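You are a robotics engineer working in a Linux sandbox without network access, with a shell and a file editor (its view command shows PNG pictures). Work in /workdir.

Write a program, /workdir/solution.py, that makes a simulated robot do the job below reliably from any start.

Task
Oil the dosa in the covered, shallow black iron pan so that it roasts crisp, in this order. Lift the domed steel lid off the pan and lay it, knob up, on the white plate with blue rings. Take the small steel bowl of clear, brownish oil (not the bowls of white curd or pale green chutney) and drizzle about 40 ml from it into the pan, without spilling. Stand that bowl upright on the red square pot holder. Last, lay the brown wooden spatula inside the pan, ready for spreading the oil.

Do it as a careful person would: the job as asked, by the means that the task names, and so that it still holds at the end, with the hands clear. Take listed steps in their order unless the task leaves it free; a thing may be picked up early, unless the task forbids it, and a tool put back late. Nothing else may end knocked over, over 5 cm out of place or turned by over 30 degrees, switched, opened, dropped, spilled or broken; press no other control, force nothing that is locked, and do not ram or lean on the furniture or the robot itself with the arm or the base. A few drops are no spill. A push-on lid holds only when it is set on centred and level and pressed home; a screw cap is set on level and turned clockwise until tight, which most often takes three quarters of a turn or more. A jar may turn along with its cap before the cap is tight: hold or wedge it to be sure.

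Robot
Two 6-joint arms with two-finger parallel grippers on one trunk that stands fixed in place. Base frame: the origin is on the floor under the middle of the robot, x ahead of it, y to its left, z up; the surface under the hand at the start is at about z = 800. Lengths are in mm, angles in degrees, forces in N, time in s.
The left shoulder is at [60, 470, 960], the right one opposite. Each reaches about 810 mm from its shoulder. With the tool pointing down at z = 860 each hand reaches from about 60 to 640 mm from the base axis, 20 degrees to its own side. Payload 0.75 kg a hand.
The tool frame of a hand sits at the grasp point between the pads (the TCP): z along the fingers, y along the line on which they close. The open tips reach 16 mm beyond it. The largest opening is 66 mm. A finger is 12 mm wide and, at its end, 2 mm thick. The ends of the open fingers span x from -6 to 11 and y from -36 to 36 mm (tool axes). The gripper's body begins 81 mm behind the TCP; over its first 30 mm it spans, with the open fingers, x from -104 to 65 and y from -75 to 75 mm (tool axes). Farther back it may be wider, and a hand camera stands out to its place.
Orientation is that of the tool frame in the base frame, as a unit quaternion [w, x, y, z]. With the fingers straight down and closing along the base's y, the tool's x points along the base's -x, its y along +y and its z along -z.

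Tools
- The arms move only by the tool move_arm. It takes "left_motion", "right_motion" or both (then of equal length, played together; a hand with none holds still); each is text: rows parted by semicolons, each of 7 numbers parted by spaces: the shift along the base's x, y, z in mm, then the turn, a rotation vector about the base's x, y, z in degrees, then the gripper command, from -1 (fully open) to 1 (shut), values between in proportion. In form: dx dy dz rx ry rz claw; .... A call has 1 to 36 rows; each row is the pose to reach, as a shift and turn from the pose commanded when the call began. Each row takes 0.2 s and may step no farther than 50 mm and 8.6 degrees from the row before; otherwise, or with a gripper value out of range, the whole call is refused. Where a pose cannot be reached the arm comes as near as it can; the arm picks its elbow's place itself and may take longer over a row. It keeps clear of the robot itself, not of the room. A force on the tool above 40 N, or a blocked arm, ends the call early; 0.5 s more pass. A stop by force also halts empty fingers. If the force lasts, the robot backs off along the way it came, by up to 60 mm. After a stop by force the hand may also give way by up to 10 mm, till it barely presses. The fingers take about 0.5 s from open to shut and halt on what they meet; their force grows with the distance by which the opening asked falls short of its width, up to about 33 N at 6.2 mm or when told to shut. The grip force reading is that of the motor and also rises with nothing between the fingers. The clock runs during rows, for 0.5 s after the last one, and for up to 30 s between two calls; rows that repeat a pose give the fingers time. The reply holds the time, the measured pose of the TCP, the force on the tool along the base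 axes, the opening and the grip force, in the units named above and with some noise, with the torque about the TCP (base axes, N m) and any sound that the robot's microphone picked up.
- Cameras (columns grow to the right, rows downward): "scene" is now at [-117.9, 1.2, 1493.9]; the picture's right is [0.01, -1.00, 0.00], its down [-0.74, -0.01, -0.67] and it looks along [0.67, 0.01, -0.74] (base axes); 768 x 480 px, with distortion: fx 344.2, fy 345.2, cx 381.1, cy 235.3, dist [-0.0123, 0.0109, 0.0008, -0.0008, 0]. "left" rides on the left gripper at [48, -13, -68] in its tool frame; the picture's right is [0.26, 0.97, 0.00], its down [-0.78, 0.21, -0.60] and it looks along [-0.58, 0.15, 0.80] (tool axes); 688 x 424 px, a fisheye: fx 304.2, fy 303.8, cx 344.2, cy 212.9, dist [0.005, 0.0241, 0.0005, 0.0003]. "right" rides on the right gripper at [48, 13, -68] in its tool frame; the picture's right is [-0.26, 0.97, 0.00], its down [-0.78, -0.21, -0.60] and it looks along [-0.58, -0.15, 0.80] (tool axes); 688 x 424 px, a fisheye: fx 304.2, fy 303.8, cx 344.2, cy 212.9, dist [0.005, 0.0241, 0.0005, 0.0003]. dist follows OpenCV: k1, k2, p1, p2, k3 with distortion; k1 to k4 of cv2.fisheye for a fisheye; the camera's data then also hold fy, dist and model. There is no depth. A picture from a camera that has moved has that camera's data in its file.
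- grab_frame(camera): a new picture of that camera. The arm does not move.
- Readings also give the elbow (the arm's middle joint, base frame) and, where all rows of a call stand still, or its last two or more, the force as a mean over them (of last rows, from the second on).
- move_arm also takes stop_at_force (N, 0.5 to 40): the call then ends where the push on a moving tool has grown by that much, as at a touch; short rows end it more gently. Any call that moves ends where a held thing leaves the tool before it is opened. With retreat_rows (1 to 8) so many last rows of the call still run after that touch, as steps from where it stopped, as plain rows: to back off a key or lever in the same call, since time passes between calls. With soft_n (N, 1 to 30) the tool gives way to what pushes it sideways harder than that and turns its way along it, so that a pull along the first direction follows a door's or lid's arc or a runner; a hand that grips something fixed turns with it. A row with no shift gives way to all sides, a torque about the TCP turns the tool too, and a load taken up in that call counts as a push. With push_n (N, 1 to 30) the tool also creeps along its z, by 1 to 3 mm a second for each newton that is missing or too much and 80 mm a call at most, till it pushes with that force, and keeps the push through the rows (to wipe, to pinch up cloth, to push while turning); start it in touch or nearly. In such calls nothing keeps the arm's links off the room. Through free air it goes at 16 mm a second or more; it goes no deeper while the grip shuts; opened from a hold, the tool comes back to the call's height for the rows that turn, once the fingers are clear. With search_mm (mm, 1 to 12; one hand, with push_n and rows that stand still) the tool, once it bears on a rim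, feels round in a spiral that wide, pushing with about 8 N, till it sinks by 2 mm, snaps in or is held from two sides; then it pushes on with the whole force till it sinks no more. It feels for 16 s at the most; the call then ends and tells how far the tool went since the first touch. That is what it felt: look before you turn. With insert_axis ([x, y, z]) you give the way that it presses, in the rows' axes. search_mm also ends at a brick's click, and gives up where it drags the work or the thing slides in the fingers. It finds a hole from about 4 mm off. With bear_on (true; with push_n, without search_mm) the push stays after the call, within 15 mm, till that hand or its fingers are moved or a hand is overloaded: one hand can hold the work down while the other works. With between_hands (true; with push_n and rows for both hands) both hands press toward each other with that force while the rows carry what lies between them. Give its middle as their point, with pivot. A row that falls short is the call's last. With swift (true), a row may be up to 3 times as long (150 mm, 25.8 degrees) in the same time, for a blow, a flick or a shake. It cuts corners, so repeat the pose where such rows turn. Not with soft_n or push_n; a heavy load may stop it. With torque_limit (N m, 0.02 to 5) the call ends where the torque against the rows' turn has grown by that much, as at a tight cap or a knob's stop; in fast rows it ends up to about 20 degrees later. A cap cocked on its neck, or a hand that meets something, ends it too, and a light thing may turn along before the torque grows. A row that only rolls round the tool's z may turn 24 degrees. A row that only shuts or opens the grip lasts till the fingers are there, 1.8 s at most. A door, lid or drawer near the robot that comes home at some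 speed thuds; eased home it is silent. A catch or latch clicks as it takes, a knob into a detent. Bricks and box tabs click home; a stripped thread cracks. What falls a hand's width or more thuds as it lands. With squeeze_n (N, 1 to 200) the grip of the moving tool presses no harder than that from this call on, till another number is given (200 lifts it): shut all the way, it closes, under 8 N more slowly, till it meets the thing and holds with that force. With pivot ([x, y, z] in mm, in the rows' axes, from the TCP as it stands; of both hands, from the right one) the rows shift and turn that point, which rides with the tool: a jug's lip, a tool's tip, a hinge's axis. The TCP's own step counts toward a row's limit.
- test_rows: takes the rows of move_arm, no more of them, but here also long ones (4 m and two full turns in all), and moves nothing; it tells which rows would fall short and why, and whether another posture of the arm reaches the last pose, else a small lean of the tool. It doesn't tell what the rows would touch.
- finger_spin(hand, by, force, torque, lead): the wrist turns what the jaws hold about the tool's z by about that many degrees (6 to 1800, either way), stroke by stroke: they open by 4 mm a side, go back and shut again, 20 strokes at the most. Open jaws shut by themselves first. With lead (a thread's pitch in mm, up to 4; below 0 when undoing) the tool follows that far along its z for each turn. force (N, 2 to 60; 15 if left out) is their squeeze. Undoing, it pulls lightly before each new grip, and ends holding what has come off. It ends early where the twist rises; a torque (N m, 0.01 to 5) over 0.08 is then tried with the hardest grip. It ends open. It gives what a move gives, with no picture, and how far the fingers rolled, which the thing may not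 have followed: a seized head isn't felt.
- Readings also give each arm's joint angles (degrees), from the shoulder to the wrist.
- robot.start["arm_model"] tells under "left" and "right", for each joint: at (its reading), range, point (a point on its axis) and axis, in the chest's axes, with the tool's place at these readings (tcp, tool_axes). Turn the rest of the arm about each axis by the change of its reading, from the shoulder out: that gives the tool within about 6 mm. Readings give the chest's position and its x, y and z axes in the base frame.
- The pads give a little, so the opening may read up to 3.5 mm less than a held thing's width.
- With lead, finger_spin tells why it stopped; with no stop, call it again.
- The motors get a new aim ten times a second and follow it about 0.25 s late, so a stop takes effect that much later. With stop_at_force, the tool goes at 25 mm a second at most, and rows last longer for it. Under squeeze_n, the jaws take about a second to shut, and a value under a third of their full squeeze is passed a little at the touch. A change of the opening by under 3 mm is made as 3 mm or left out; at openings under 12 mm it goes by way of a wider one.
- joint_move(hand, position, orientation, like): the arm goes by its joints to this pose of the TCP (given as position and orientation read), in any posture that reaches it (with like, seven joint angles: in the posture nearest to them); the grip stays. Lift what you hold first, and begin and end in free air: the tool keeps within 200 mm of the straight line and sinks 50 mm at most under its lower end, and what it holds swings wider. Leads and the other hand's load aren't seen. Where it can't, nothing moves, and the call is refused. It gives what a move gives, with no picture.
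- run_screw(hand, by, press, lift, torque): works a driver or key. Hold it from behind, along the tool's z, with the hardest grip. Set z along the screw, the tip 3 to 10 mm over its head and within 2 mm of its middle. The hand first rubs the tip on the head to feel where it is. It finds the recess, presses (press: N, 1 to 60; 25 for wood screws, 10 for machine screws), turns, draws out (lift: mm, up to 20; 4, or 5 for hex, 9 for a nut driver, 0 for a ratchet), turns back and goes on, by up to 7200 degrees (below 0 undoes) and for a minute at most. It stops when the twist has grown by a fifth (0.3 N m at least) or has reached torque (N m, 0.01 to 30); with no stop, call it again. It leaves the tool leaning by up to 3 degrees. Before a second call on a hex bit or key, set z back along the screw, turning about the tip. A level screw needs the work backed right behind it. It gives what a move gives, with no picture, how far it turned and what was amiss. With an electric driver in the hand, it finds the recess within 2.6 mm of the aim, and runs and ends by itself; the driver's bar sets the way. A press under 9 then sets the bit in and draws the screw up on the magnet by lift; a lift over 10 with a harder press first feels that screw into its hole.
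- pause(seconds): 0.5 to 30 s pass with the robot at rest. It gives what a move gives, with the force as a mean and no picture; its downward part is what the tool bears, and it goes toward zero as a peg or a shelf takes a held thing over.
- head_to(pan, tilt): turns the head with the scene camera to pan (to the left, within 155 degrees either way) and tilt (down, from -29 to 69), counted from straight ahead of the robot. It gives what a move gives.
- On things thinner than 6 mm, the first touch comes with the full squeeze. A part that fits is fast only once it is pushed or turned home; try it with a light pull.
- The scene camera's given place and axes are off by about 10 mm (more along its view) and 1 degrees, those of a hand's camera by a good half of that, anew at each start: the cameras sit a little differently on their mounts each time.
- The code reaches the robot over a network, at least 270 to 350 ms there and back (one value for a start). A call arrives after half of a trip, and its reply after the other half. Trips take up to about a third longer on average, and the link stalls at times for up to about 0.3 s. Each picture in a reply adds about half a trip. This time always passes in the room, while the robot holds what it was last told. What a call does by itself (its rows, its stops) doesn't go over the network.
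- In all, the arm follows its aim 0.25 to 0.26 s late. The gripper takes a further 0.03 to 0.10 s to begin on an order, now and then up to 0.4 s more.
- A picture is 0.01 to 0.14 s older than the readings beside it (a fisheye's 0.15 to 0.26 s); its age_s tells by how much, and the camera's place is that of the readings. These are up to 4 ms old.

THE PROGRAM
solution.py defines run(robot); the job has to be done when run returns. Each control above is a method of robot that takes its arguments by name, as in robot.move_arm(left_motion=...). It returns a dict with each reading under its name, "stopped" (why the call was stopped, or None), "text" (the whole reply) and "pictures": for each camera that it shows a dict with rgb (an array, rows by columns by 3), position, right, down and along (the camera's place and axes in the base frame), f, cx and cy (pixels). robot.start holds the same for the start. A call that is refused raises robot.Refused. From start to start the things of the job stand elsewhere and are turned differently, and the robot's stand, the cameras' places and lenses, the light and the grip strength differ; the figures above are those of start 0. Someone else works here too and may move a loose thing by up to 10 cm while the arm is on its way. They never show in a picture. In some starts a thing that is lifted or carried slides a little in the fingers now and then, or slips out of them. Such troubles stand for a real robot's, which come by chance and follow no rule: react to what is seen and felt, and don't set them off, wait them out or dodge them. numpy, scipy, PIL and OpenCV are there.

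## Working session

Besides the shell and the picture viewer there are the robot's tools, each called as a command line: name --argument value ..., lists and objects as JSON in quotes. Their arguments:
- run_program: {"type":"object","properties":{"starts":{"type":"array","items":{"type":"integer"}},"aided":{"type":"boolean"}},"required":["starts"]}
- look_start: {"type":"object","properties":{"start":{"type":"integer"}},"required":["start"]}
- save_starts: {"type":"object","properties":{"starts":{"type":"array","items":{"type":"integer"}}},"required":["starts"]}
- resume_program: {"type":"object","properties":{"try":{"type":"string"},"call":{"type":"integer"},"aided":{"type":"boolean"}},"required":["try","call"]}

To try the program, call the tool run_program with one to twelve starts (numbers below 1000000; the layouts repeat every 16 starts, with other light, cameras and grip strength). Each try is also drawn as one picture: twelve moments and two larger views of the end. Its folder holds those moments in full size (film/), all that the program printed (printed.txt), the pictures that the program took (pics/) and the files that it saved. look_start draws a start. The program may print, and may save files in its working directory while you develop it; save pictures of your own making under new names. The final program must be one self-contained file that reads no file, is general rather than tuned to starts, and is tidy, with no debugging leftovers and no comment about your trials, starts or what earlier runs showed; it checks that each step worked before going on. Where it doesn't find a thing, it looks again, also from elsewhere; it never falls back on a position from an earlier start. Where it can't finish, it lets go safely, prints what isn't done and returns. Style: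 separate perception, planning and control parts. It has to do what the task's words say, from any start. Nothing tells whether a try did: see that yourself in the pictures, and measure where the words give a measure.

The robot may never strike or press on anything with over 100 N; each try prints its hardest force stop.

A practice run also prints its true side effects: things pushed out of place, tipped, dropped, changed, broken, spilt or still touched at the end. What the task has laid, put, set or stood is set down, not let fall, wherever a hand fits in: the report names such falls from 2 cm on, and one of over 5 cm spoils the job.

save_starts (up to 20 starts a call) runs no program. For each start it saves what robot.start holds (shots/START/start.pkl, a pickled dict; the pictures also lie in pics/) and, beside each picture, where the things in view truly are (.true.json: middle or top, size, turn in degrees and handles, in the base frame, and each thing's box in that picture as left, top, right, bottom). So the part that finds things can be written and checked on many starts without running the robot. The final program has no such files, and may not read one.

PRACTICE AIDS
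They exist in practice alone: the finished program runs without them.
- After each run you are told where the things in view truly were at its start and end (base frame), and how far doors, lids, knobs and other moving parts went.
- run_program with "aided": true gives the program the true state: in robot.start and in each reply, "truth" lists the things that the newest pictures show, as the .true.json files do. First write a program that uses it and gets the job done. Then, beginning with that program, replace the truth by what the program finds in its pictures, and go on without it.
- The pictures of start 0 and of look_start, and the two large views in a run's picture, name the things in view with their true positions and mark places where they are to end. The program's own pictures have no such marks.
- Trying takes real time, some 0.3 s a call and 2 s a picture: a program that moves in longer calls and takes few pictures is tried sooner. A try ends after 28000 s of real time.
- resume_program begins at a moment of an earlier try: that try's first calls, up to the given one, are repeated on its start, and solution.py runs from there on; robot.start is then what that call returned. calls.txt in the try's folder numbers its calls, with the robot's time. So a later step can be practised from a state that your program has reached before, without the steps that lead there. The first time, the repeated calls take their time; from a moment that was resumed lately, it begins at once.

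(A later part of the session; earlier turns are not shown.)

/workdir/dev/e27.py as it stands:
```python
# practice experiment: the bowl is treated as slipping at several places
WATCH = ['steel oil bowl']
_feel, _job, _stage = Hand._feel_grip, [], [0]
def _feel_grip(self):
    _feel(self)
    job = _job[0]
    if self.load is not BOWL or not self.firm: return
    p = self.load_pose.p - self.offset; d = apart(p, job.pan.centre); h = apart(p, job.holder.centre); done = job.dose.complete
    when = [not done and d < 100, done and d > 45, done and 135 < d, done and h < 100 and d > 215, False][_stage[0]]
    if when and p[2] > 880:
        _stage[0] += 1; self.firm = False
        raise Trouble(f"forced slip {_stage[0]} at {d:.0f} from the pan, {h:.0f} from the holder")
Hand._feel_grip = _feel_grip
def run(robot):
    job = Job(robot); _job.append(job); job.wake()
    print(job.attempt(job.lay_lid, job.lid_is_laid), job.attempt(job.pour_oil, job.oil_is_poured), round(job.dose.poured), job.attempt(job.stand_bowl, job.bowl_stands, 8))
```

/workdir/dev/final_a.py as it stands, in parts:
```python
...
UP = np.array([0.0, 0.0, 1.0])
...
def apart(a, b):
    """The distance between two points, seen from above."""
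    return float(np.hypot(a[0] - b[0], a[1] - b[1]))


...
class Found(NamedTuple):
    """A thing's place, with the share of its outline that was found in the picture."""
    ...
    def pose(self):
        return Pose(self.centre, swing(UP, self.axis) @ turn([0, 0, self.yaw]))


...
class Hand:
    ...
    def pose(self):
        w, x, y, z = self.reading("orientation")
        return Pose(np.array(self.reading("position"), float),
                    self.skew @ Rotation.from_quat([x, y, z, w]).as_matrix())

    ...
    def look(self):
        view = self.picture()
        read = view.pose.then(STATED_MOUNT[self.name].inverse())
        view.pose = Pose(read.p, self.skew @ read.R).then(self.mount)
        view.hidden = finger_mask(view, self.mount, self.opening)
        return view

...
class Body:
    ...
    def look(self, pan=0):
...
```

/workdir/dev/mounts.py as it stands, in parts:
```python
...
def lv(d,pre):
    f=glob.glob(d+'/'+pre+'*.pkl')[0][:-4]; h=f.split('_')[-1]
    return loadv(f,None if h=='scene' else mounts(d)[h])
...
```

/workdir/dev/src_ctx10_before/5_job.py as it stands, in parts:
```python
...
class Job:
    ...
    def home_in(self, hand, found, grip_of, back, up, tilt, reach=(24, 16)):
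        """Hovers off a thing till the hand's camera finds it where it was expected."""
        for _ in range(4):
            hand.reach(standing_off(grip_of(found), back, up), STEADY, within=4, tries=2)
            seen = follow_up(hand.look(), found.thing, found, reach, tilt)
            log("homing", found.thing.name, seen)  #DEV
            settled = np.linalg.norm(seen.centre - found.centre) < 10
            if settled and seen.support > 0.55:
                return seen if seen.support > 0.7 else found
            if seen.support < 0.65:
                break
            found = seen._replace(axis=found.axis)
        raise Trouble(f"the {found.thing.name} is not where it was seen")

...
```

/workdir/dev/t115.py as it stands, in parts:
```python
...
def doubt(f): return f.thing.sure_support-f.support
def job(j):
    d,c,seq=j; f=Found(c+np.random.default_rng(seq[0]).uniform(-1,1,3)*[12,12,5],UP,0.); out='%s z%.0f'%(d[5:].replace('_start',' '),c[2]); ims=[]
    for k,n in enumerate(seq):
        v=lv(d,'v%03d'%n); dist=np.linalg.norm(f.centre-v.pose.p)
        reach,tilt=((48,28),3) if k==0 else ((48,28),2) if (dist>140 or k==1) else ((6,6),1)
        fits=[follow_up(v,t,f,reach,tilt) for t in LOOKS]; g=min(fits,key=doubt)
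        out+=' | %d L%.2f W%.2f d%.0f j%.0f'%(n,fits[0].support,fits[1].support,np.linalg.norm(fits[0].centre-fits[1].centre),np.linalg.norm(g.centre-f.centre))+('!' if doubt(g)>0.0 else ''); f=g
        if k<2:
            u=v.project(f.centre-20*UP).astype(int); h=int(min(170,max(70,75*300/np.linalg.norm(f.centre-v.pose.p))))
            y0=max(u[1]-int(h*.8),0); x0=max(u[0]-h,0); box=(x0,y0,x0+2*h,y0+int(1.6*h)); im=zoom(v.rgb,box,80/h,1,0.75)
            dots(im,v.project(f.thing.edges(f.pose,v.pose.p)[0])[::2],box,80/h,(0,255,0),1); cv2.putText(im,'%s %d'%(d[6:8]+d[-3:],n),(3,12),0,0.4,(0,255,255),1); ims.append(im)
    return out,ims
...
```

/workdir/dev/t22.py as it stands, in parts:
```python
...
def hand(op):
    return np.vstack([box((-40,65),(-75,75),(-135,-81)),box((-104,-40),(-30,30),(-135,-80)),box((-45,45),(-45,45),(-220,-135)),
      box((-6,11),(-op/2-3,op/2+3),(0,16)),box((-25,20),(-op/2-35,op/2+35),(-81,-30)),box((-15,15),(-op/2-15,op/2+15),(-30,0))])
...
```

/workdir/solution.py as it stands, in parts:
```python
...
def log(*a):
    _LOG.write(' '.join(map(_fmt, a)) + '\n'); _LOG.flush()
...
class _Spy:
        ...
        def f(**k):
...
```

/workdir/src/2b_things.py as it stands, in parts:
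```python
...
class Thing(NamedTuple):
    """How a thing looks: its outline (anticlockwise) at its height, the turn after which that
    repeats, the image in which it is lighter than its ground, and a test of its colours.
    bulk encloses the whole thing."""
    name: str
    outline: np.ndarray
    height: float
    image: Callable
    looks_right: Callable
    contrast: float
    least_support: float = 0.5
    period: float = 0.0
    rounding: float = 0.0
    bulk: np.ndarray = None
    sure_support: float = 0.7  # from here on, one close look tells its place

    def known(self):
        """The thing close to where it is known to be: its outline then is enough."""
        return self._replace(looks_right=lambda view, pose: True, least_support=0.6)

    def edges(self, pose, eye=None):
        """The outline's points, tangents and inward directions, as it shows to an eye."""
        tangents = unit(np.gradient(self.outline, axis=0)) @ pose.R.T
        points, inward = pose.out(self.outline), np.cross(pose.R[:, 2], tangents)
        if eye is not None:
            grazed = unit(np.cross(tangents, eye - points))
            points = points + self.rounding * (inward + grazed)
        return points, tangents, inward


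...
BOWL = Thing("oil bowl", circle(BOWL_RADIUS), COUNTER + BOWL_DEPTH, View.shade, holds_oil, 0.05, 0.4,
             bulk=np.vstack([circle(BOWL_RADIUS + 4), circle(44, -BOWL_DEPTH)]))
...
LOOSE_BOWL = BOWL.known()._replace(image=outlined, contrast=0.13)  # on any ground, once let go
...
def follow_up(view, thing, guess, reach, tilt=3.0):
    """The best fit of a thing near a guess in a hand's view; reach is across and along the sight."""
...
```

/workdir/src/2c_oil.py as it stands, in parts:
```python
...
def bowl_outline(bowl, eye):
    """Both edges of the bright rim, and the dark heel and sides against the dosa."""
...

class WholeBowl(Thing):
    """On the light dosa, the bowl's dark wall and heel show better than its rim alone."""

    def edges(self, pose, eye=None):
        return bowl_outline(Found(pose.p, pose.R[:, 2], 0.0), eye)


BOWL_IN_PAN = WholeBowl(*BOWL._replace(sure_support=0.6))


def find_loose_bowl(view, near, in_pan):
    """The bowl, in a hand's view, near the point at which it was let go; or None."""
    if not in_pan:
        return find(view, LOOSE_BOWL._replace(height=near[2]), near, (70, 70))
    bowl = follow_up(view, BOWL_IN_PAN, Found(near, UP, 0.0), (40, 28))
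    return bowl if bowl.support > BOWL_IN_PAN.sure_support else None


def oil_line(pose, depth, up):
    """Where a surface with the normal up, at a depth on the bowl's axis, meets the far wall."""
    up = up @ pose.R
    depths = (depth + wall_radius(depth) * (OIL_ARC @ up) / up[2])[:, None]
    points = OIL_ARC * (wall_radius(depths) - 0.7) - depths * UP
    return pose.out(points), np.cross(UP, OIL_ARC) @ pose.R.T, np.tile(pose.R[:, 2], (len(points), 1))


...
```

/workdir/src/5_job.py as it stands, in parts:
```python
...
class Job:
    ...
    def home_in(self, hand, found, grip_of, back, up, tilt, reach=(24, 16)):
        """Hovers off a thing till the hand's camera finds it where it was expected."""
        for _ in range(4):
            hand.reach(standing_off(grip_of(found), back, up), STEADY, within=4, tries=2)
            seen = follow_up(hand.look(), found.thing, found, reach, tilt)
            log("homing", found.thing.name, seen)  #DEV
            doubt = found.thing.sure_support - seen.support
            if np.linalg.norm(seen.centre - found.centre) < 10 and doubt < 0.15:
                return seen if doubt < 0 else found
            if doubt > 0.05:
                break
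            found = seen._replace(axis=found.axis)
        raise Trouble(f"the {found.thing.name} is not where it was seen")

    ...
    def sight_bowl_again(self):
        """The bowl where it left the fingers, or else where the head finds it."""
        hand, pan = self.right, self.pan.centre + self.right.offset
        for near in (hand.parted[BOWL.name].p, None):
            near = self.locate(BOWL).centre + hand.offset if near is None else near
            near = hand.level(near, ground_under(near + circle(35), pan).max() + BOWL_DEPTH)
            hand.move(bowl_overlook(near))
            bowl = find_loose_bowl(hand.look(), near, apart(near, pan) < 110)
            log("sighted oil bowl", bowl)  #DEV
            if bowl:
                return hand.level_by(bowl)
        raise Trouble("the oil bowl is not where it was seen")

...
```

View /tmp/m2.png

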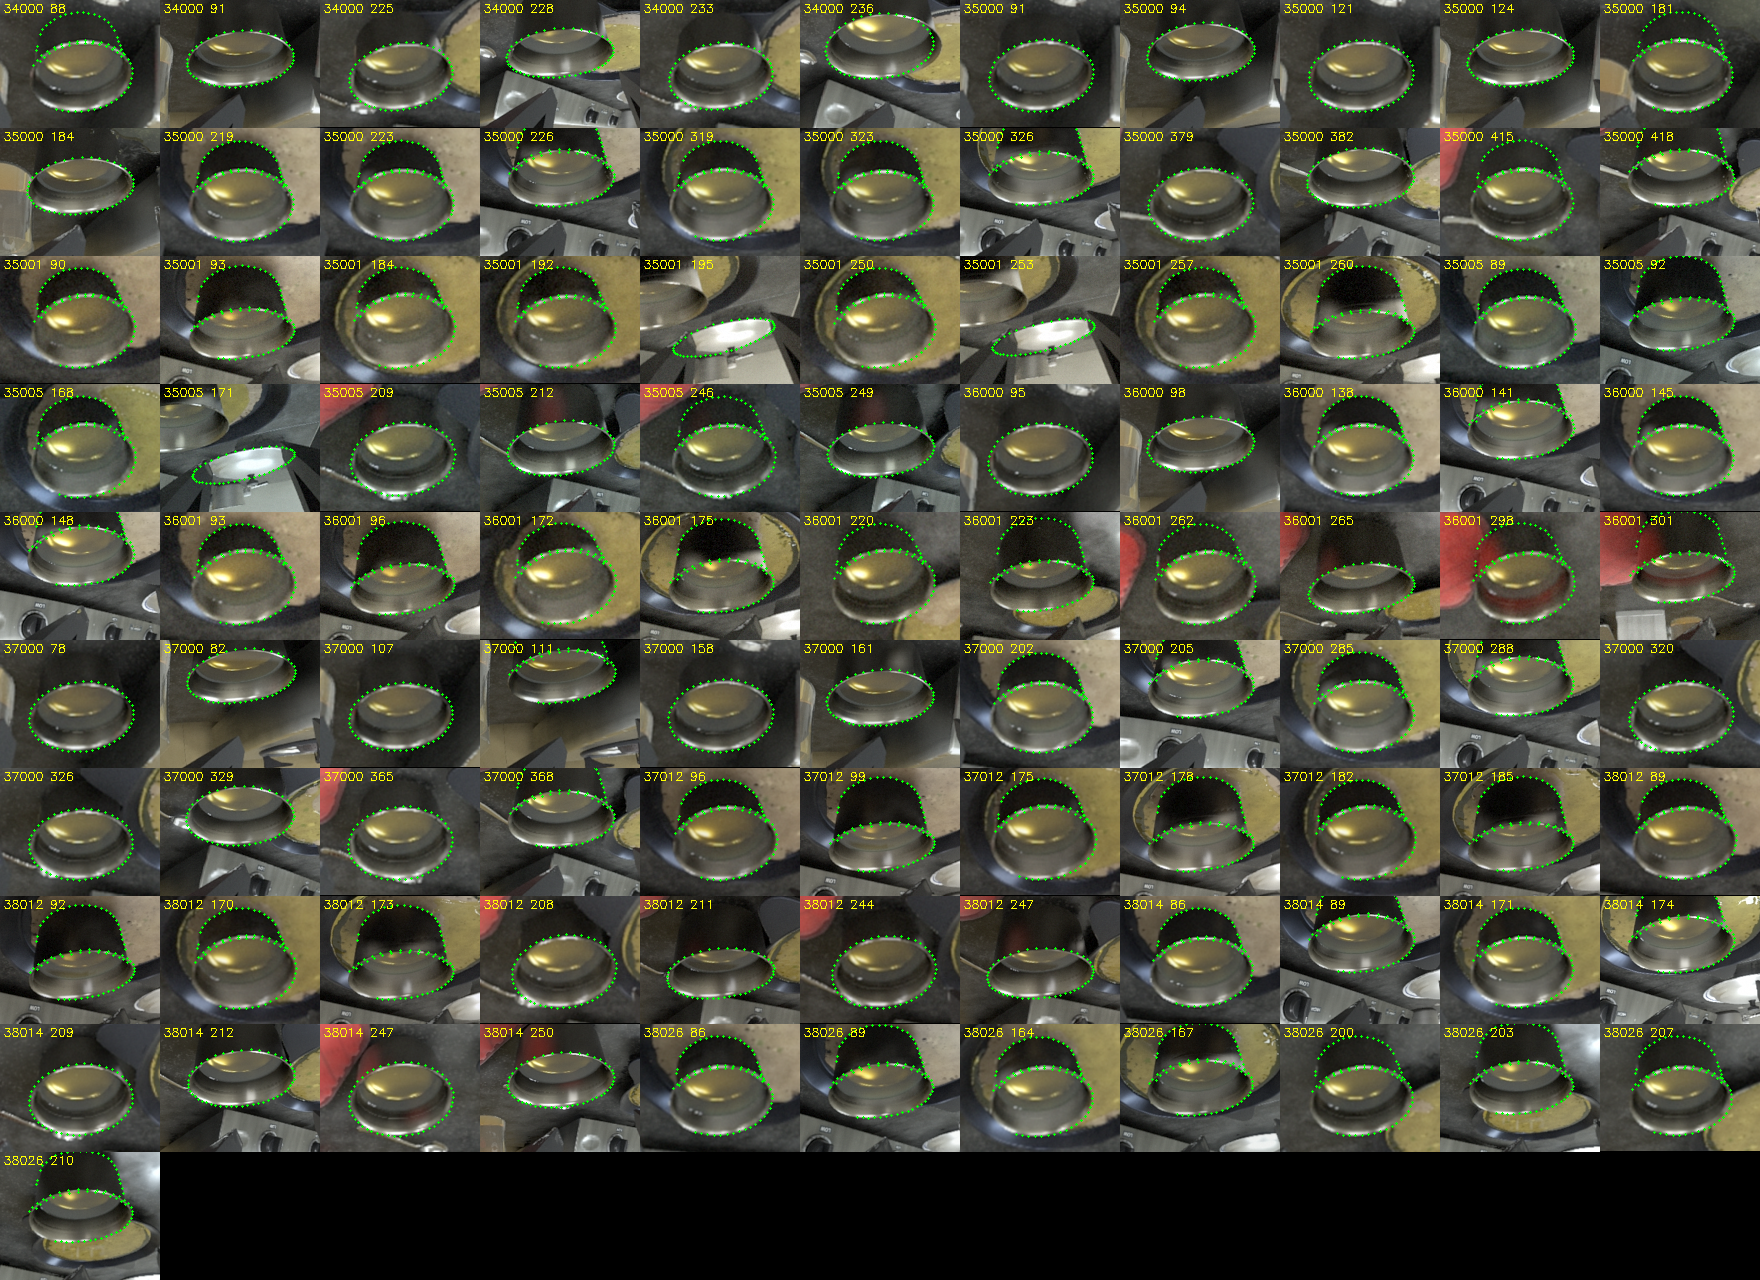

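```bash
cd /workdir; python3 - <<'E'
import sys,re; sys.path.insert(0,'dev'); from sub import sub
sub('2b_things.py','''    sure_support: float = 0.7  # from here on, one close look tells its place
''','')
s=open('src/2c_oil.py').read()
a=s.index('class WholeBowl'); b=s.index('def oil_line')
s=s[:a]+'''class WholeBowl(Thing):
    """The bowl with its wall and heel as well as its rim."""

    def edges(self, pose, eye=None):
        return bowl_outline(Found(pose.p, pose.R[:, 2], 0.0), eye)


def follow_loose_bowl(view, rim, guess, reach, tilt=3.0):
    """Once let go, the bowl may stand before the dosa or the plate, which look like its rim. Its
    whole shape is harder to mistake, so each edge of that counts for more. Where the dark wall is
    lost against the counter, a rim at the right height has to do."""
    whole = follow_up(view, WholeBowl(*BOWL), guess, reach, tilt)
    whole = whole._replace(thing=rim, support=whole.support + 0.1)
    if whole.support > 0.7:
        return whole
    part = follow_up(view, rim, guess, reach, tilt)
    return part if part.support > whole.support and abs((part.centre - guess.centre)[2]) < 18 else whole


'''+s[b:]
open('src/2c_oil.py','w').write(s)
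sub('5_job.py','''            seen = follow_up(hand.look(), found.thing, found, reach, tilt)
''','''            seen = follow(hand.look(), found.thing, found, reach, tilt)
''')
sub('5_job.py','''        """Hovers off a thing till the hand's camera finds it where it was expected."""
''','''        """Hovers off a thing till the hand's camera finds it where it was expected."""
        follow = follow_loose_bowl if found.thing is LOOSE_BOWL else follow_up
''')
sub('5_job.py','''            doubt = found.thing.sure_support - seen.support
            if np.linalg.norm(seen.centre - found.centre) < 10 and doubt < 0.15:
                return seen if doubt < 0 else found
            if doubt > 0.05:
                break
''','''            settled = np.linalg.norm(seen.centre - found.centre) < 10
            if settled and seen.support > 0.55:
                return seen if seen.support > 0.7 else found
            if seen.support < 0.65:
                break
''')
sub('5_job.py','''            bowl = find_loose_bowl(hand.look(), near, apart(near, pan) < 110)
            log("sighted oil bowl", bowl)  #DEV
            if bowl:
''','''            bowl = follow_loose_bowl(hand.look(), LOOSE_BOWL, Found(near, UP, 0.0), (54, 28))
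            log("sighted oil bowl", bowl)  #DEV
            if bowl.support > 0.68:
''')
s=open('dev/t115.py').read()
a=s.index('LOOKS='); b=s.index('        if k<2:')
s=s[:a]+'''def job(j):
    d,c,seq=j; f=Found(c+np.random.default_rng(seq[0]).uniform(-1,1,3)*[20,20,5],UP,0.); out='%s z%.0f'%(d[5:].replace('_start',' '),c[2]); ims=[]
    for k,n in enumerate(seq):
        v=lv(d,'v%03d'%n); dist=np.linalg.norm(f.centre-v.pose.p)
        reach,tilt=((54,28),3) if k==0 else ((48,28),2) if (dist>140 or k==1) else ((6,6),1)
        g=follow_loose_bowl(v,LOOSE_BOWL,f,reach,tilt)
        out+=' | %.2f j%.0f dz%.0f'%(g.support,np.linalg.norm(g.centre-f.centre),(g.centre-f.centre)[2])+('!' if g.support<0.68 else ''); f=g
'''+s[b:]
open('dev/t116.py','w').write(s)
E
dev/build.sh final; cp dev/final_a.py solution.py; grep -n "LOOSE_BOWL\|BOWL_IN_PAN" src/*.py | cut -c1-150; time PYTHONPATH=dev:$PYTHONPATH OMP_NUM_THREADS=1 python3 dev/t116.py
```

```text
src/2b_things.py:179:LOOSE_BOWL = BOWL.known()._replace(image=outlined, contrast=0.13)  # on any ground, once let go
src/5_job.py:113:        follow = follow_loose_bowl if found.thing is LOOSE_BOWL else follow_up
src/5_job.py:196:            bowl = follow_loose_bowl(hand.look(), LOOSE_BOWL, Found(near, UP, 0.0), (54, 28))
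034 2000 z861 | 0.95 j21 dz0 | 0.84 j19 dz-6 | 0.82 j1 dz1 | 0.87 j1 dz-0
034 2000 z886 | 0.86 j4 dz3 | 0.69 j24 dz-16
034 2000 z886 | 0.85 j24 dz14 | 0.53 j17 dz-7!
035 2000 z861 | 0.91 j28 dz0 | 0.89 j20 dz-7 | 0.83 j1 dz1 | 0.94 j2 dz0
035 2000 z861 | 0.91 j5 dz-1 | 0.87 j17 dz-5 | 0.82 j1 dz0 | 0.87 j1 dz0
035 2000 z861 | 0.94 j18 dz5 | 0.92 j18 dz-7 | 0.88 j1 dz-0 | 0.77 j3 dz0
035 2000 z867 | 0.95 j9 dz8
035 2000 z867 | 0.93 j13 dz9 | 0.78 j22 dz-13 | 0.81 j1 dz0 | 0.77 j1 dz0
035 2000 z867 | 0.90 j29 dz13
035 2000 z867 | 0.89 j22 dz6 | 0.72 j23 dz-14
035 2000 z861 | 0.82 j17 dz12 | 0.78 j24 dz-15 | 0.76 j1 dz-0 | 0.72 j3 dz1
035 2000 z861 | 0.93 j20 dz4 | 0.90 j23 dz-14 | 0.88 j1 dz-0 | 0.71 j3 dz2
035 2001 z867 | 0.90 j10 dz1 | 0.88 j18 dz5 | 0.82 j1 dz0 | 0.74 j2 dz-2
035 2001 z867 | 0.79 j8 dz-3
035 2001 z867 | 0.84 j20 dz4 | 0.83 j21 dz6
035 2001 z867 | 0.83 j10 dz6 | 0.80 j19 dz4
035 2001 z867 | 0.81 j28 dz-0 | 0.80 j19 dz5
035 2005 z867 | 0.97 j14 dz6 | 0.81 j15 dz-3 | 0.84 j1 dz0 | 0.75 j1 dz-1
035 2005 z867 | 0.83 j23 dz5 | 0.83 j16 dz-4 | 0.78 j1 dz-0 | 0.74 j2 dz-1
035 2005 z861 | 0.80 j8 dz7 | 0.78 j14 dz-5 | 0.77 j1 dz-1 | 0.70 j3 dz-2
035 2005 z861 | 0.88 j13 dz7 | 0.79 j15 dz-5 | 0.77 j1 dz0 | 0.74 j5 dz-3
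036 2000 z861 | 0.90 j28 dz6 | 0.91 j19 dz-6 | 0.85 j1 dz0 | 0.74 j2 dz0
036 2000 z867 | 0.93 j18 dz11 | 0.74 j22 dz-14
036 2000 z867 | 0.94 j11 dz8 | 0.73 j21 dz-14
036 2001 z867 | 0.92 j30 dz1 | 0.90 j18 dz5 | 0.80 j1 dz0 | 0.76 j3 dz-3
036 2001 z867 | 0.80 j17 dz0 | 0.79 j20 dz5 | 0.76 j0 dz0 | 0.73 j3 dz-3
036 2001 z861 | 0.76 j35 dz-1 | 0.75 j22 dz4 | 0.75 j4 dz-2 | 0.68 j3 dz-2!
036 2001 z861 | 0.81 j26 dz4 | 0.80 j21 dz0 | 0.87 j4 dz-2 | 0.66 j3 dz-3!
036 2001 z861 | 0.89 j21 dz20 | 0.83 j14 dz-12 | 0.79 j2 dz1 | 0.67 j7 dz-6!
037 2000 z861 | 0.88 j28 dz5 | 0.93 j24 dz-9 | 0.91 j2 dz-0 | 0.81 j2 dz-0
037 2000 z861 | 0.89 j13 dz4 | 0.93 j23 dz-8 | 0.87 j3 dz0 | 0.82 j1 dz-0
037 2000 z861 | 0.89 j29 dz3 | 0.88 j19 dz-7 | 0.81 j1 dz0 | 0.76 j1 dz-0
037 2000 z867 | 0.99 j14 dz8 | 0.80 j21 dz-11 | 0.83 j1 dz-0 | 0.75 j1 dz-0
037 2000 z867 | 0.88 j26 dz7 | 0.77 j22 dz-14 | 0.75 j1 dz-0 | 0.76 j2 dz0
037 2000 z861 | 0.84 j20 dz11
037 2000 z861 | 0.81 j25 dz4 | 0.78 j23 dz-13 | 0.73 j1 dz0 | 0.71 j5 dz-0
037 2000 z861 | 0.82 j21 dz6 | 0.92 j22 dz-14 | 0.85 j1 dz0 | 0.71 j3 dz1
037 2012 z867 | 0.92 j28 dz8 | 0.93 j36 dz3 | 0.81 j2 dz0 | 0.81 j4 dz-3
037 2012 z867 | 0.85 j28 dz12 | 0.88 j38 dz2
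037 2012 z867 | 0.83 j25 dz9 | 0.87 j37 dz2
038 2012 z867 | 0.94 j21 dz5 | 0.90 j36 dz3 | 0.88 j1 dz0 | 0.79 j4 dz-3
038 2012 z867 | 0.87 j31 dz4 | 0.90 j38 dz3 | 0.82 j2 dz1 | 0.75 j5 dz-3
038 2012 z861 | 0.81 j34 dz19 | 0.77 j34 dz-7 | 0.74 j1 dz-0 | 0.60 j4 dz-3!
038 2012 z861 | 0.85 j24 dz18 | 0.72 j34 dz-8 | 0.72 j1 dz1 | 0.68 j4 dz-4!
038 2014 z867 | 1.00 j13 dz9 | 0.81 j25 dz-15 | 0.78 j1 dz-0 | 0.75 j3 dz1
038 2014 z867 | 0.84 j29 dz11 | 0.80 j26 dz-15 | 0.72 j2 dz-0 | 0.71 j1 dz0
038 2014 z861 | 0.80 j16 dz2 | 0.75 j23 dz-9 | 0.73 j1 dz0 | 0.83 j5 dz1
038 2014 z861 | 0.87 j30 dz6 | 0.83 j26 dz-12 | 0.75 j2 dz2 | 0.92 j7 dz0
038 2026 z867 | 1.00 j4 dz1 | 0.86 j21 dz-10 | 0.78 j1 dz1 | 0.76 j4 dz0
038 2026 z867 | 0.86 j26 dz6 | 0.79 j23 dz-12 | 0.78 j1 dz-0 | 0.79 j4 dz2
038 2026 z861 | 0.78 j22 dz13 | 0.78 j26 dz-13
038 2026 z861 | 0.72 j21 dz7 | 0.78 j26 dz-15
real	1m23.260s
user	2m40.410s
sys	0m3.353s
```

View /tmp/m2.png

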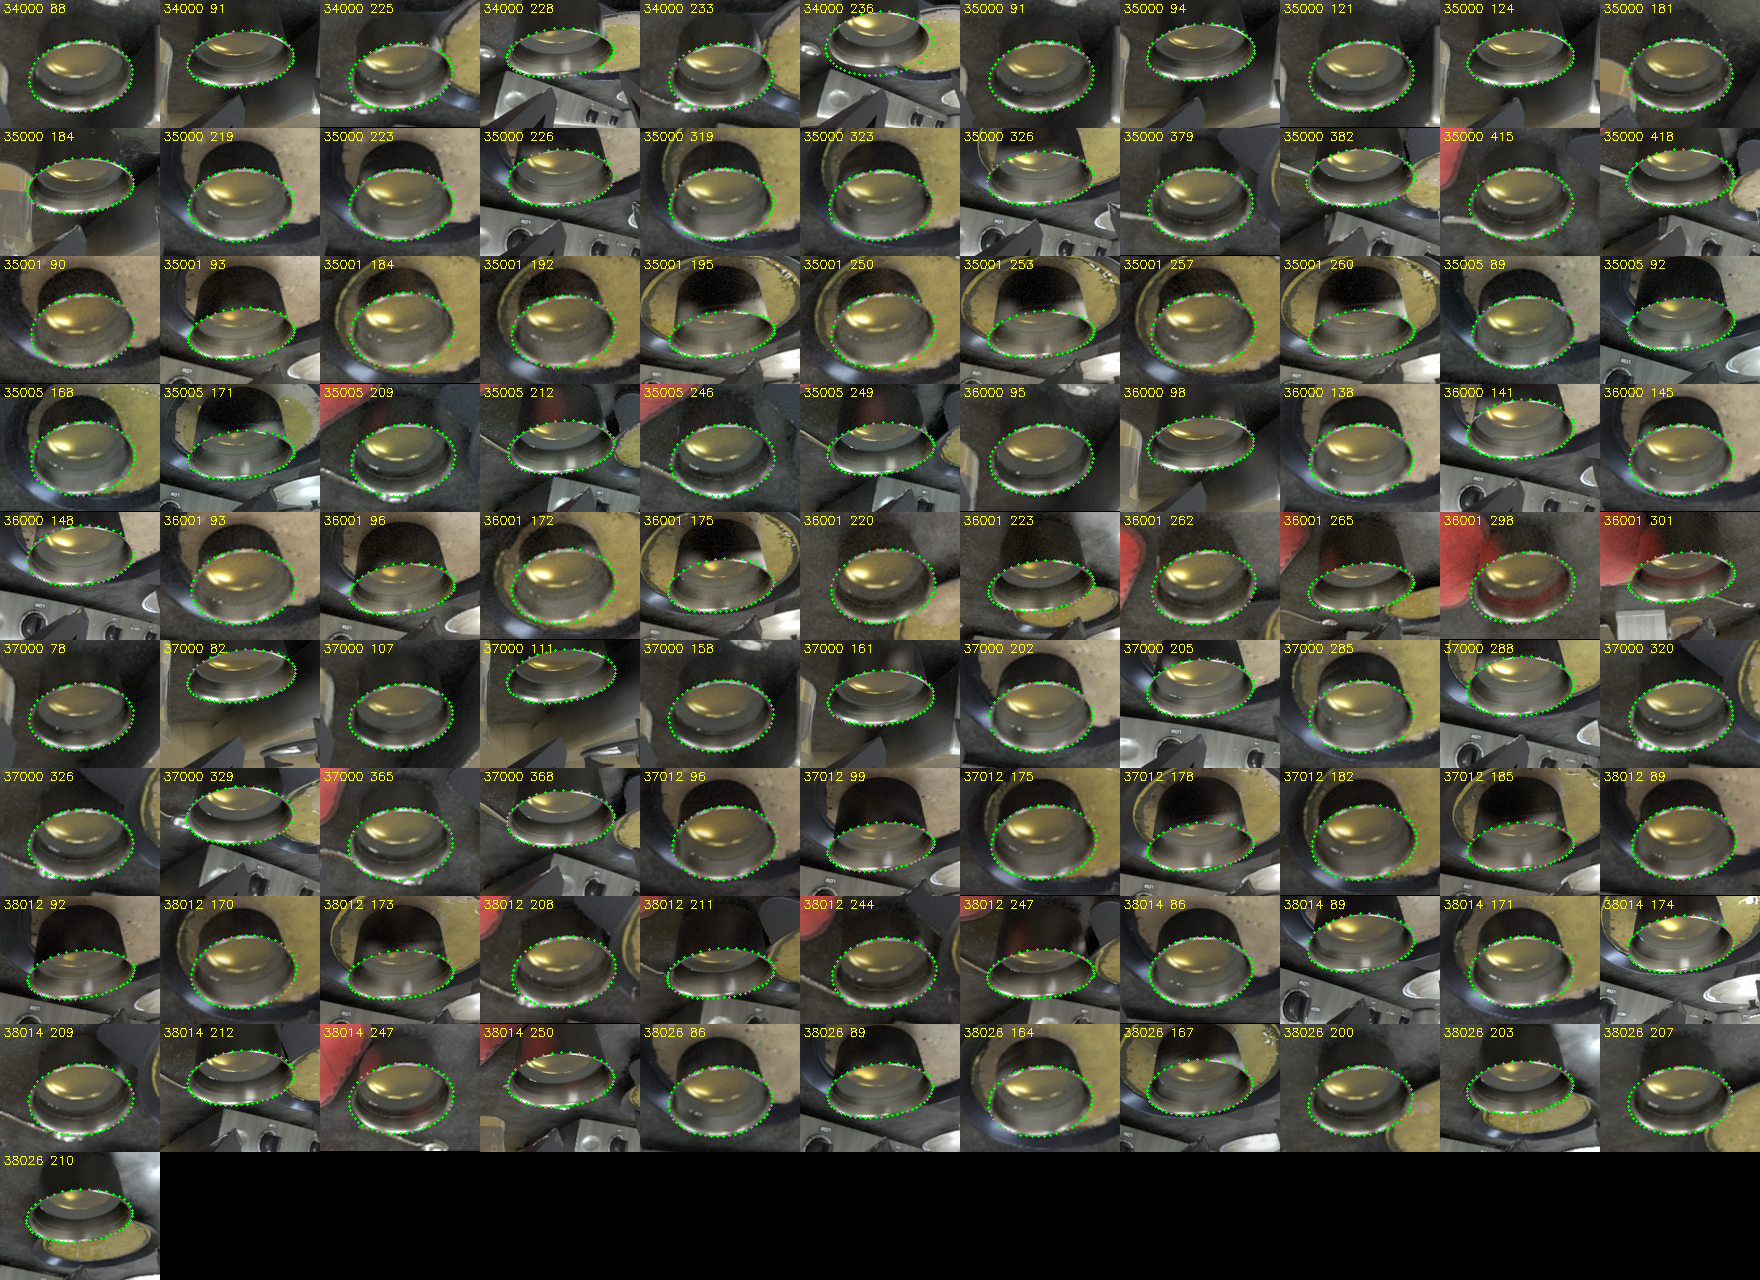

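```bash
cd /workdir; python3 - <<'E'
import sys,re; sys.path.insert(0,'dev'); from sub import sub
sub('2c_oil.py','[2]) < 18 else whole','[2]) < 22 else whole')
sub('2b_things.py','# on any ground, once let go','# its rim on any ground')
E
dev/build.sh dev/e27.py
```

```text
(no output)
```

run_program --starts '[2026,2018]' --aided true

```text
start 2026: the program ran to its end; ended at 630 s after 313 calls; force stops 0; side effects: none; picture: runs/039_start2026/film.png
truly, at the start (base frame, mm): steel pan lid middle [400.0, 0.0, 852.0], turned -90.0 degrees; dinner plate middle [450.0, 438.0, 812.0], turned -90.0 degrees; steel oil bowl middle [688.0, -166.0, 831.0], turned -90.0 degrees; iron dosa pan middle [400.0, 0.0, 813.0], turned -90.0 degrees; pot holder middle [402.0, -418.0, 806.0], turned -157.0 degrees; wooden spatula middle [244.0, -431.0, 807.0], turned -84.0 degrees; right burner knob middle [588.0, 25.0, 881.0], turned to 0.0 degrees (shut 0.0, open 170.0); middle burner knob middle [588.0, 257.0, 881.0], turned to 0.0 degrees (shut 0.0, open 170.0); oil spoon middle [565.0, -200.0, 807.0], turned 82.0 degrees; lid middle [721.0, -263.0, 940.0], turned -72.0 degrees; oil jar middle [721.0, -263.0, 874.0], turned -72.0 degrees; low pan support middle [778.0, 26.0, 925.0], turned -45.0 degrees; burner head middle [778.0, 26.0, 913.0], turned -90.0 degrees; drip tray middle [778.0, 26.0, 905.0], turned -70.0 degrees; black pepper jar middle [780.0, -395.0, 1045.0], turned 180.0 degrees
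truly, at the end (base frame, mm): steel pan lid middle [457.0, 443.0, 851.0], turned -90.0 degrees; dinner plate middle [450.0, 438.0, 812.0], turned -90.0 degrees; steel oil bowl middle [408.0, -413.0, 841.0], turned -130.0 degrees; iron dosa pan middle [400.0, 0.0, 813.0], turned -90.0 degrees; pot holder middle [403.0, -418.0, 806.0], turned -157.0 degrees; wooden spatula middle [244.0, -431.0, 807.0], turned -84.0 degrees; iron turner middle [260.0, 491.0, 804.0], turned -90.0 degrees; left burner knob middle [588.0, 483.0, 881.0], turned to 0.0 degrees (shut 0.0, open 170.0); lid middle [690.0, -395.0, 1079.0], turned 180.0 degrees; paprika jar middle [690.0, -395.0, 1045.0], turned 180.0 degrees; dish cloth middle [303.0, -703.0, 801.0], its own corners [[224.0, -618.0, 801.0], [219.0, -777.0, 801.0], [378.0, -785.0, 801.0], [383.0, -625.0, 801.0]], 100% lying open; lid middle [685.0, -395.0, 957.0], turned 180.0 degrees; middle burner knob middle [588.0, 257.0, 881.0], turned to 0.0 degrees (shut 0.0, open 170.0); cinnamon jar middle [685.0, -395.0, 923.0], turned 180.0 degrees; tongs middle [564.0, -645.0, 815.0], turned -90.0 degrees
truly, parts that move: right burner knob turns from 0 (shut) to 170 (open) degrees: 0 at the start, 0 to 0 on the way, 0 at the end; middle burner knob turns from 0 (shut) to 170 (open) degrees: 0 at the start, 0 to 0 on the way, 0 at the end; left burner knob turns from 0 (shut) to 170 (open) degrees: 0 at the start, 0 to 0 on the way, 0 at the end; top right drawers drawer slides from 0 (shut) to 475 (open) mm: 0 at the start, 0 to 0 on the way, 0 at the end; right pot cupboard door turns from 0 (shut) to 108 (open) degrees: 0 at the start, 0 to 0 on the way, 0 at the end
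Trouble: the oil bowl is slipping.
Trouble: forced slip 1 at 88 from the pan, 353 from the holder.
Trouble: forced slip 2 at 50 from the pan, 359 from the holder.
Trouble: forced slip 3 at 138 from the pan, 270 from the holder.
Trouble: forced slip 4 at 318 from the pan, 97 from the holder.
True True 39 True

start 2018: the program ran to its end; ended at 834 s after 430 calls; force stops 3, the hardest at 40 N; side effects: pot holder was pushed out of place; picture: runs/039_start2018/film.png
truly, at the start (base frame, mm): steel pan lid middle [450.0, 0.0, 852.0], turned -90.0 degrees; dinner plate middle [495.0, 400.0, 812.0], turned -93.0 degrees; steel oil bowl middle [738.0, -166.0, 831.0], turned -90.0 degrees; iron dosa pan middle [450.0, 0.0, 813.0], turned -90.0 degrees; pot holder middle [471.0, -303.0, 806.0], turned 54.0 degrees; wooden spatula middle [298.0, -419.0, 807.0], turned -72.0 degrees; oil spoon middle [615.0, -200.0, 807.0], turned 82.0 degrees; lid middle [771.0, -263.0, 940.0], turned -72.0 degrees; oil jar middle [771.0, -263.0, 874.0], turned -72.0 degrees; right burner knob middle [638.0, 25.0, 881.0], turned to 0.0 degrees (shut 0.0, open 170.0); black pepper jar middle [830.0, -395.0, 1045.0], turned 180.0 degrees; turmeric jar middle [815.0, -395.0, 923.0], turned 180.0 degrees; spice rack middle [828.0, -393.0, 951.0], turned -90.0 degrees; lid middle [836.0, -313.0, 913.0], turned -90.0 degrees; salt jar middle [836.0, -313.0, 860.0], turned -90.0 degrees
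truly, at the end (base frame, mm): steel pan lid middle [489.0, 393.0, 851.0], turned -94.0 degrees; dinner plate middle [493.0, 399.0, 812.0], turned -94.0 degrees; steel oil bowl middle [496.0, -394.0, 841.0], turned -111.0 degrees; iron dosa pan middle [450.0, 0.0, 813.0], turned -90.0 degrees; pot holder middle [482.0, -389.0, 806.0], turned 71.0 degrees; wooden spatula middle [291.0, -411.0, 807.0], turned -74.0 degrees; iron turner middle [310.0, 491.0, 804.0], turned -90.0 degrees; left burner knob middle [638.0, 483.0, 881.0], turned to 0.0 degrees (shut 0.0, open 170.0); dish cloth middle [337.0, -729.0, 803.0], its own corners [[257.0, -646.0, 801.0], [259.0, -805.0, 801.0], [418.0, -805.0, 801.0], [395.0, -665.0, 801.0]], 95% lying open; lid middle [740.0, -395.0, 1079.0], turned 180.0 degrees; paprika jar middle [740.0, -395.0, 1045.0], turned 180.0 degrees
truly, parts that move: right burner knob turns from 0 (shut) to 170 (open) degrees: 0 at the start, 0 to 0 on the way, 0 at the end; left burner knob turns from 0 (shut) to 170 (open) degrees: 0 at the start, 0 to 0 on the way, 0 at the end; middle burner knob turns from 0 (shut) to 170 (open) degrees: 0 at the start, 0 to 0 on the way, 0 at the end; left pot cupboard door turns from 0 (shut) to 108 (open) degrees: 0 at the start, 0 to 0 on the way, 0 at the end; top right drawers drawer slides from 0 (shut) to 475 (open) mm: 0 at the start, 0 to 0 on the way, 0 at the end; kitchen scale tare button slides from 0 (shut) to 2 (open) mm: -0 at the start, -0 to -0 on the way, -0 at the end; second right drawers drawer slides from 0 (shut) to 475 (open) mm: 0 at the start, 0 to 0 on the way, 0 at the end; mixer grinder speed dial turns from 0 (shut) to 120 (open) degrees: 0 at the start, 0 to 0 on the way, 0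 at the end
Trouble: forced slip 1 at 93 from the pan, 246 from the holder.
Trouble: forced slip 2 at 47 from the pan, 271 from the holder.
Trouble: forced slip 3 at 148 from the pan, 169 from the holder.
Trouble: forced slip 4 at 233 from the pan, 89 from the holder.
Trouble: the pot holder does not stay in its place.
Trouble: the pot holder does not stay in its place.
The step did not hold; doing it again.
True True 39 True
```

```bash
cd /workdir; sed -n '/forced slip 4/,$p' runs/039_start2018/log.txt | grep -v "move r 2 t" | cut -c1-150 | head -90
```

```text
TROUBLE forced slip 4 at 233 from the pan, 89 from the holder
  # TILT 269 3
  #269 move r 5 t 551.1 [466.4, -194.8, 897.0] hd 61.5 lean 47.1 yz -8.7 F [-12.6, -7.3, 1.8] w 5.1 33.0 q [26, 15, 118, 79, 20, -110]  stops so far: 
  # TILT 270 2
  #270 move r 6 t 553.1 [474.1, -171.4, 892.3] hd 60.8 lean 47.0 yz -8.0 F [-11.8, -9.1, 1.6] w 5.1 32.5 q [29, 18, 114, 77, 18, -104]  stops so far: 
  # TILT 271 3
  #271 move r 5 t 555.0 [475.7, -170.0, 874.8] hd 60.8 lean 47.7 yz -8.2 F [1.9, 1.5, 2.8] w 5.1 32.6 q [29, 20, 114, 89, 18, -117]  stops so far: 3, 
  #272 move r 3 t 556.4 [475.8, -170.1, 872.3] hd 60.7 lean 47.8 yz -8.3 F [1.5, 0.8, 3.6] w 5.1 33.3 q [29, 21, 114, 90, 18, -118]  stops so far: 3, 
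  #273 move r 3 t 557.8 [475.8, -170.2, 869.4] hd 60.7 lean 47.6 yz -8.3 F [1.9, 0.9, 3.5] w 5.1 33.2 q [29, 21, 114, 92, 18, -120]  stops so far: 3, 
  #274 move r 3 t 559.3 [475.8, -170.4, 866.1] hd 60.7 lean 47.6 yz -8.3 F [0.0, -0.7, 4.2] w 5.1 33.1 q [29, 22, 114, 93, 18, -121]  stops so far: 3,
  #275 move r 3 t 560.7 [476.1, -170.3, 864.0] hd 60.7 lean 47.6 yz -8.3 F [1.6, -0.3, 4.0] w 5.1 33.0 q [29, 22, 114, 94, 18, -122]  stops so far: 3,
  #276 move r 3 t 562.1 [476.0, -170.5, 861.5] hd 60.6 lean 47.7 yz -8.3 F [1.8, -0.7, 2.6] w 5.1 32.5 q [29, 22, 115, 96, 17, -124]  stops so far: 3,
  #277 move r 3 t 563.6 [476.0, -170.8, 857.4] hd 60.5 lean 47.6 yz -8.5 F [2.3, 0.7, 3.0] w 5.1 33.4 q [29, 23, 115, 98, 17, -127]  stops so far: 3, 
  #278 move r 3 t 565.0 [476.5, -170.7, 856.9] hd 60.5 lean 47.8 yz -8.6 F [-0.4, -0.1, 6.7] w 5.1 33.4 q [29, 23, 115, 100, 17, -128]  stops so far: 
  #279 move r 3 t 566.5 [476.6, -170.4, 857.0] hd 60.5 lean 48.0 yz -8.7 F [-3.7, -1.5, 8.4] w 5.1 32.7 q [29, 23, 115, 101, 18, -129]  stops so far: 
  # TILT 281 0
  #281 move r 3 t 570.2 [475.8, -170.1, 856.8] hd 61.2 lean 47.7 yz -8.9 F [-1.2, -1.7, -0.4] w 39.1 0.1 q [29, 23, 115, 99, 18, -128]  stops so far: 
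  #282 move r 10 t 573.0 [474.3, -171.4, 900.3] hd 60.9 lean 47.1 yz -8.3 F [2.0, 2.0, -8.7] w 39.1 0.2 q [29, 17, 113, 73, 18, -101]  stops so far: 3
  #283 move r 16 t 577.1 [307.6, -456.0, 1135.6] hd 0.1 lean 21.1 yz -0.8 F [3.2, 0.1, -8.7] w 66.0 0.0 q [5, -33, 108, -3, 84, 5]  stops so far: 3, t
  #284 pic scene ('steel oil', [507.0, -186.0, 831.0], 0)
followed pot holder <[ 472.4 -317.6  807. ] tilt [ 0. -0.] sup 0.99 yaw 55>
  #285 move r 10 t 580.7 [378.6, -250.4, 1019.0] hd 35.0 lean 25.3 yz -0.2 F [-11.1, -7.8, -3.4] w 66.0 0.0 q [35, -10, 112, 0, 52, -1]  stops so far:
  #286 pic right ('steel oil', [507.0, -186.0, 831.0], 0)
sighted oil bowl <[ 492.5 -191.2  864.2] tilt [2.4 1.3] sup 0.75 yaw 0>
  #287 move r 3 t 583.8 [379.9, -248.7, 1020.1] hd 35.0 lean 25.9 yz -0.1 F [-2.1, -1.6, 1.4] w 40.0 0.1 q [35, -10, 112, 0, 52, -1]  stops so far: 3,
  #288 move r 13 t 587.2 [436.3, -215.0, 938.6] hd 65.7 lean 43.5 yz 1.5 F [-15.1, -4.0, 0.1] w 40.0 0.0 q [22, 7, 116, 56, 36, -84]  stops so far: 3,
  #289 pic right ('steel oil', [507.0, -186.0, 831.0], 0)
homing oil bowl <[ 510.8 -189.5  870.8] tilt [-2.2 -1.1] sup 0.80 yaw 0>
  #291 pic right ('steel oil', [507.0, -186.0, 831.0], 0)
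homing oil bowl <[ 512.  -188.4  869.3] tilt [-2.5 -1.5] sup 0.85 yaw 0>
  #292 move r 5 t 593.6 [461.0, -182.8, 893.3] hd 64.8 lean 45.8 yz -0.5 F [-10.5, -7.0, 3.6] w 40.0 0.1 q [25, 18, 113, 70, 29, -98]  stops so far: 3
  #293 pic right ('steel oil', [507.0, -186.0, 831.0], 0)
homing oil bowl <[ 511.7 -190.4  864.7] tilt [-0.4 -0.6] sup 0.76 yaw 0>
  #294 move r 3 t 596.8 [462.3, -181.6, 894.5] hd 65.1 lean 46.3 yz -0.8 F [-7.2, -3.8, 4.0] w 29.9 0.1 q [25, 18, 113, 71, 29, -99]  stops so far: 3,
  #295 move r 5 t 598.6 [470.3, -175.8, 876.1] hd 64.7 lean 46.6 yz -0.5 F [-12.1, -6.7, 4.4] w 29.9 0.0 q [25, 21, 112, 76, 28, -104]  stops so far: 
  #296 move r 5 t 600.4 [471.5, -172.9, 859.2] hd 64.7 lean 47.1 yz -0.8 F [2.8, 0.7, 6.2] w 29.9 0.1 q [26, 24, 112, 82, 28, -111]  stops so far: 3, 
  # TILT 298 2
MOVED 298 steel oil bowl [507.0, -186.0, 831.0] [502.0, -190.0, 832.0] -94.0 -102.0
  #298 move r 3 t 603.3 [470.9, -175.0, 856.3] hd 64.9 lean 46.7 yz -1.1 F [-0.2, -0.9, 7.6] w 7.7 32.3 q [25, 24, 112, 82, 27, -111]  stops so far: 3
  # TILT 299 3
  #299 move r 6 t 605.4 [469.2, -173.8, 870.2] hd 64.4 lean 45.6 yz -6.6 F [16.4, 7.2, -10.0] w 5.4 33.0 q [28, 21, 114, 79, 22, -110]  stops so far: 
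  # TILT 300 4
  #300 move r 3 t 606.8 [470.5, -175.7, 880.0] hd 64.9 lean 46.4 yz -8.2 F [16.5, 10.0, -10.9] w 5.4 32.7 q [28, 19, 114, 79, 21, -111]  stops so far:
  # TILT 302 9
  #302 move r 6 t 610.1 [467.6, -195.2, 892.9] hd 63.1 lean 46.7 yz -8.4 F [15.3, 8.3, -10.5] w 4.1 33.0 q [26, 16, 117, 78, 22, -110]  stops so far: 
  #303 move r 6 t 612.1 [461.8, -216.7, 892.5] hd 60.7 lean 46.5 yz -7.7 F [16.6, 8.2, -8.9] w 4.1 32.8 q [24, 13, 120, 81, 21, -112]  stops so far: 3
  # TILT 304 11
  #304 move r 5 t 614.0 [459.6, -238.6, 895.0] hd 58.9 lean 46.9 yz -8.4 F [14.6, 7.5, -6.2] w 3.7 33.2 q [21, 11, 124, 84, 21, -116]  stops so far: 3
MOVED 305 pot holder [471.0, -305.0, 806.0] [466.0, -325.0, 806.0] 53.0 52.0
  #305 move r 5 t 615.9 [455.8, -258.1, 894.5] hd 57.1 lean 47.0 yz -8.5 F [13.6, 7.0, -5.8] w 3.7 32.9 q [19, 9, 126, 86, 22, -120]  stops so far: 3,
  # TILT 306 10
MOVED 306 pot holder [466.0, -325.0, 806.0] [459.0, -346.0, 806.0] 52.0 49.0
  #306 move r 5 t 617.7 [451.0, -278.9, 893.3] hd 54.6 lean 46.9 yz -8.1 F [11.8, 6.8, -2.0] w 3.7 33.2 q [16, 8, 129, 89, 22, -122]  stops so far: 3,
  # TILT 307 9
MOVED 307 pot holder [459.0, -346.0, 806.0] [455.0, -369.0, 806.0] 49.0 47.0
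  #307 move r 5 t 619.5 [448.9, -300.2, 891.9] hd 52.0 lean 46.5 yz -8.0 F [12.9, 6.2, -2.9] w 3.9 32.8 q [14, 6, 132, 90, 22, -123]  stops so far: 3,
  # TILT 308 7
  #309 pic scene ('steel oil', [481.0, -313.0, 846.0], 7)
in hand <[ 456.2 -313.2  897. ] tilt [ 0.1 -0.1] sup 0.81 yaw 0> [ 482.8 -324.   898. ] [11.7 -7.   1. ]
followed pot holder <[ 455.8 -386.8  807. ] tilt [ 0. -0.] sup 0.66 yaw 48>
  # TILT 310 8
MOVED 310 pot holder [454.0, -370.0, 806.0] [453.0, -391.0, 806.0] 47.0 45.0
  #310 move r 6 t 624.5 [448.9, -321.5, 889.5] hd 49.0 lean 46.5 yz -7.5 F [14.6, 4.9, -2.0] w 4.1 33.3 q [10, 6, 133, 92, 22, -125]  stops so far: 3,
MOVED 311 pot holder [453.0, -391.0, 806.0] [449.0, -416.0, 806.0] 45.0 42.0
  #311 move r 6 t 626.5 [448.9, -346.7, 890.5] hd 46.1 lean 46.3 yz -7.4 F [14.4, 2.7, -5.0] w 4.1 33.3 q [7, 4, 135, 91, 23, -125]  stops so far: 3, 
MOVED 312 pot holder [449.0, -416.0, 806.0] [447.0, -437.0, 806.0] 42.0 40.0
  #312 move r 5 t 628.3 [450.3, -367.5, 890.9] hd 42.4 lean 46.8 yz -7.5 F [15.0, 2.0, -4.0] w 4.1 32.8 q [4, 4, 136, 94, 22, -128]  stops so far: 3, 
  # TILT 313 7
  # TILT 314 8
  #314 pic scene ('steel oil', [481.0, -387.0, 846.0], 8)
in hand <[ 458.1 -387.6  897. ] tilt [ 0.1 -0.1] sup 0.78 yaw 0> [ 481.2 -397.6  898. ] [ 26.6 -10.8   1. ]
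followed pot holder <[ 447.6 -458.1  807. ] tilt [-0. -0.] sup 0.82 yaw 41>
  # TILT 315 10
MOVED 315 pot holder [446.0, -438.0, 806.0] [441.0, -455.0, 806.0] 40.0 38.0
  #315 move r 5 t 633.1 [448.7, -388.9, 892.9] hd 39.4 lean 46.9 yz -7.8 F [14.5, 1.2, -5.7] w 3.9 32.3 q [1, 2, 137, 95, 22, -128]  stops so far: 3, 
MOVED 316 pot holder [441.0, -455.0, 806.0] [435.0, -478.0, 806.0] 38.0 36.0
  #316 move r 6 t 635.1 [445.8, -411.8, 892.4] hd 36.9 lean 46.8 yz -7.7 F [13.7, 3.7, -3.0] w 3.9 32.8 q [-3, 1, 139, 94, 23, -129]  stops so far: 3,
  # TILT 317 9
MOVED 317 pot holder [435.0, -478.0, 806.0] [430.0, -499.0, 806.0] 36.0 34.0
  #317 move r 6 t 637.1 [443.8, -432.6, 891.4] hd 33.4 lean 46.4 yz -7.3 F [12.9, 0.1, -2.8] w 4.1 32.8 q [-6, 1, 139, 94, 23, -128]  stops so far: 3,
  #319 pic scene ('steel oil', [471.0, -458.0, 846.0], 9)
in hand <[ 449.3 -459.7  899. ] tilt [ 0.1 -0.1] sup 0.78 yaw 0> [ 470.6 -469.6  900. ] [23.  -9.9  1. ]
followed pot holder <[ 432.3 -523.   807. ] tilt [ 0. -0.] sup 0.95 yaw 36>
  # TILT 320 8
MOVED 320 pot holder [430.0, -501.0, 806.0] [426.0, -522.0, 806.0] 34.0 32.0
  #320 move r 5 t 641.8 [441.5, -454.3, 889.3] hd 30.3 lean 46.6 yz -7.5 F [13.0, 0.7, -3.5] w 4.1 32.5 q [-10, 1, 140, 96, 23, -130]  stops so far: 3
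  # TILT 321 7
MOVED 321 pot holder [426.0, -522.0, 806.0] [415.0, -542.0, 806.0] 32.0 29.0
  #321 move r 5 t 643.8 [435.3, -475.4, 889.4] hd 26.9 lean 46.1 yz -7.0 F [14.0, -1.9, -3.9] w 4.1 32.8 q [-13, -1, 141, 94, 23, -129]  stops so far:
  # TILT 322 8
```

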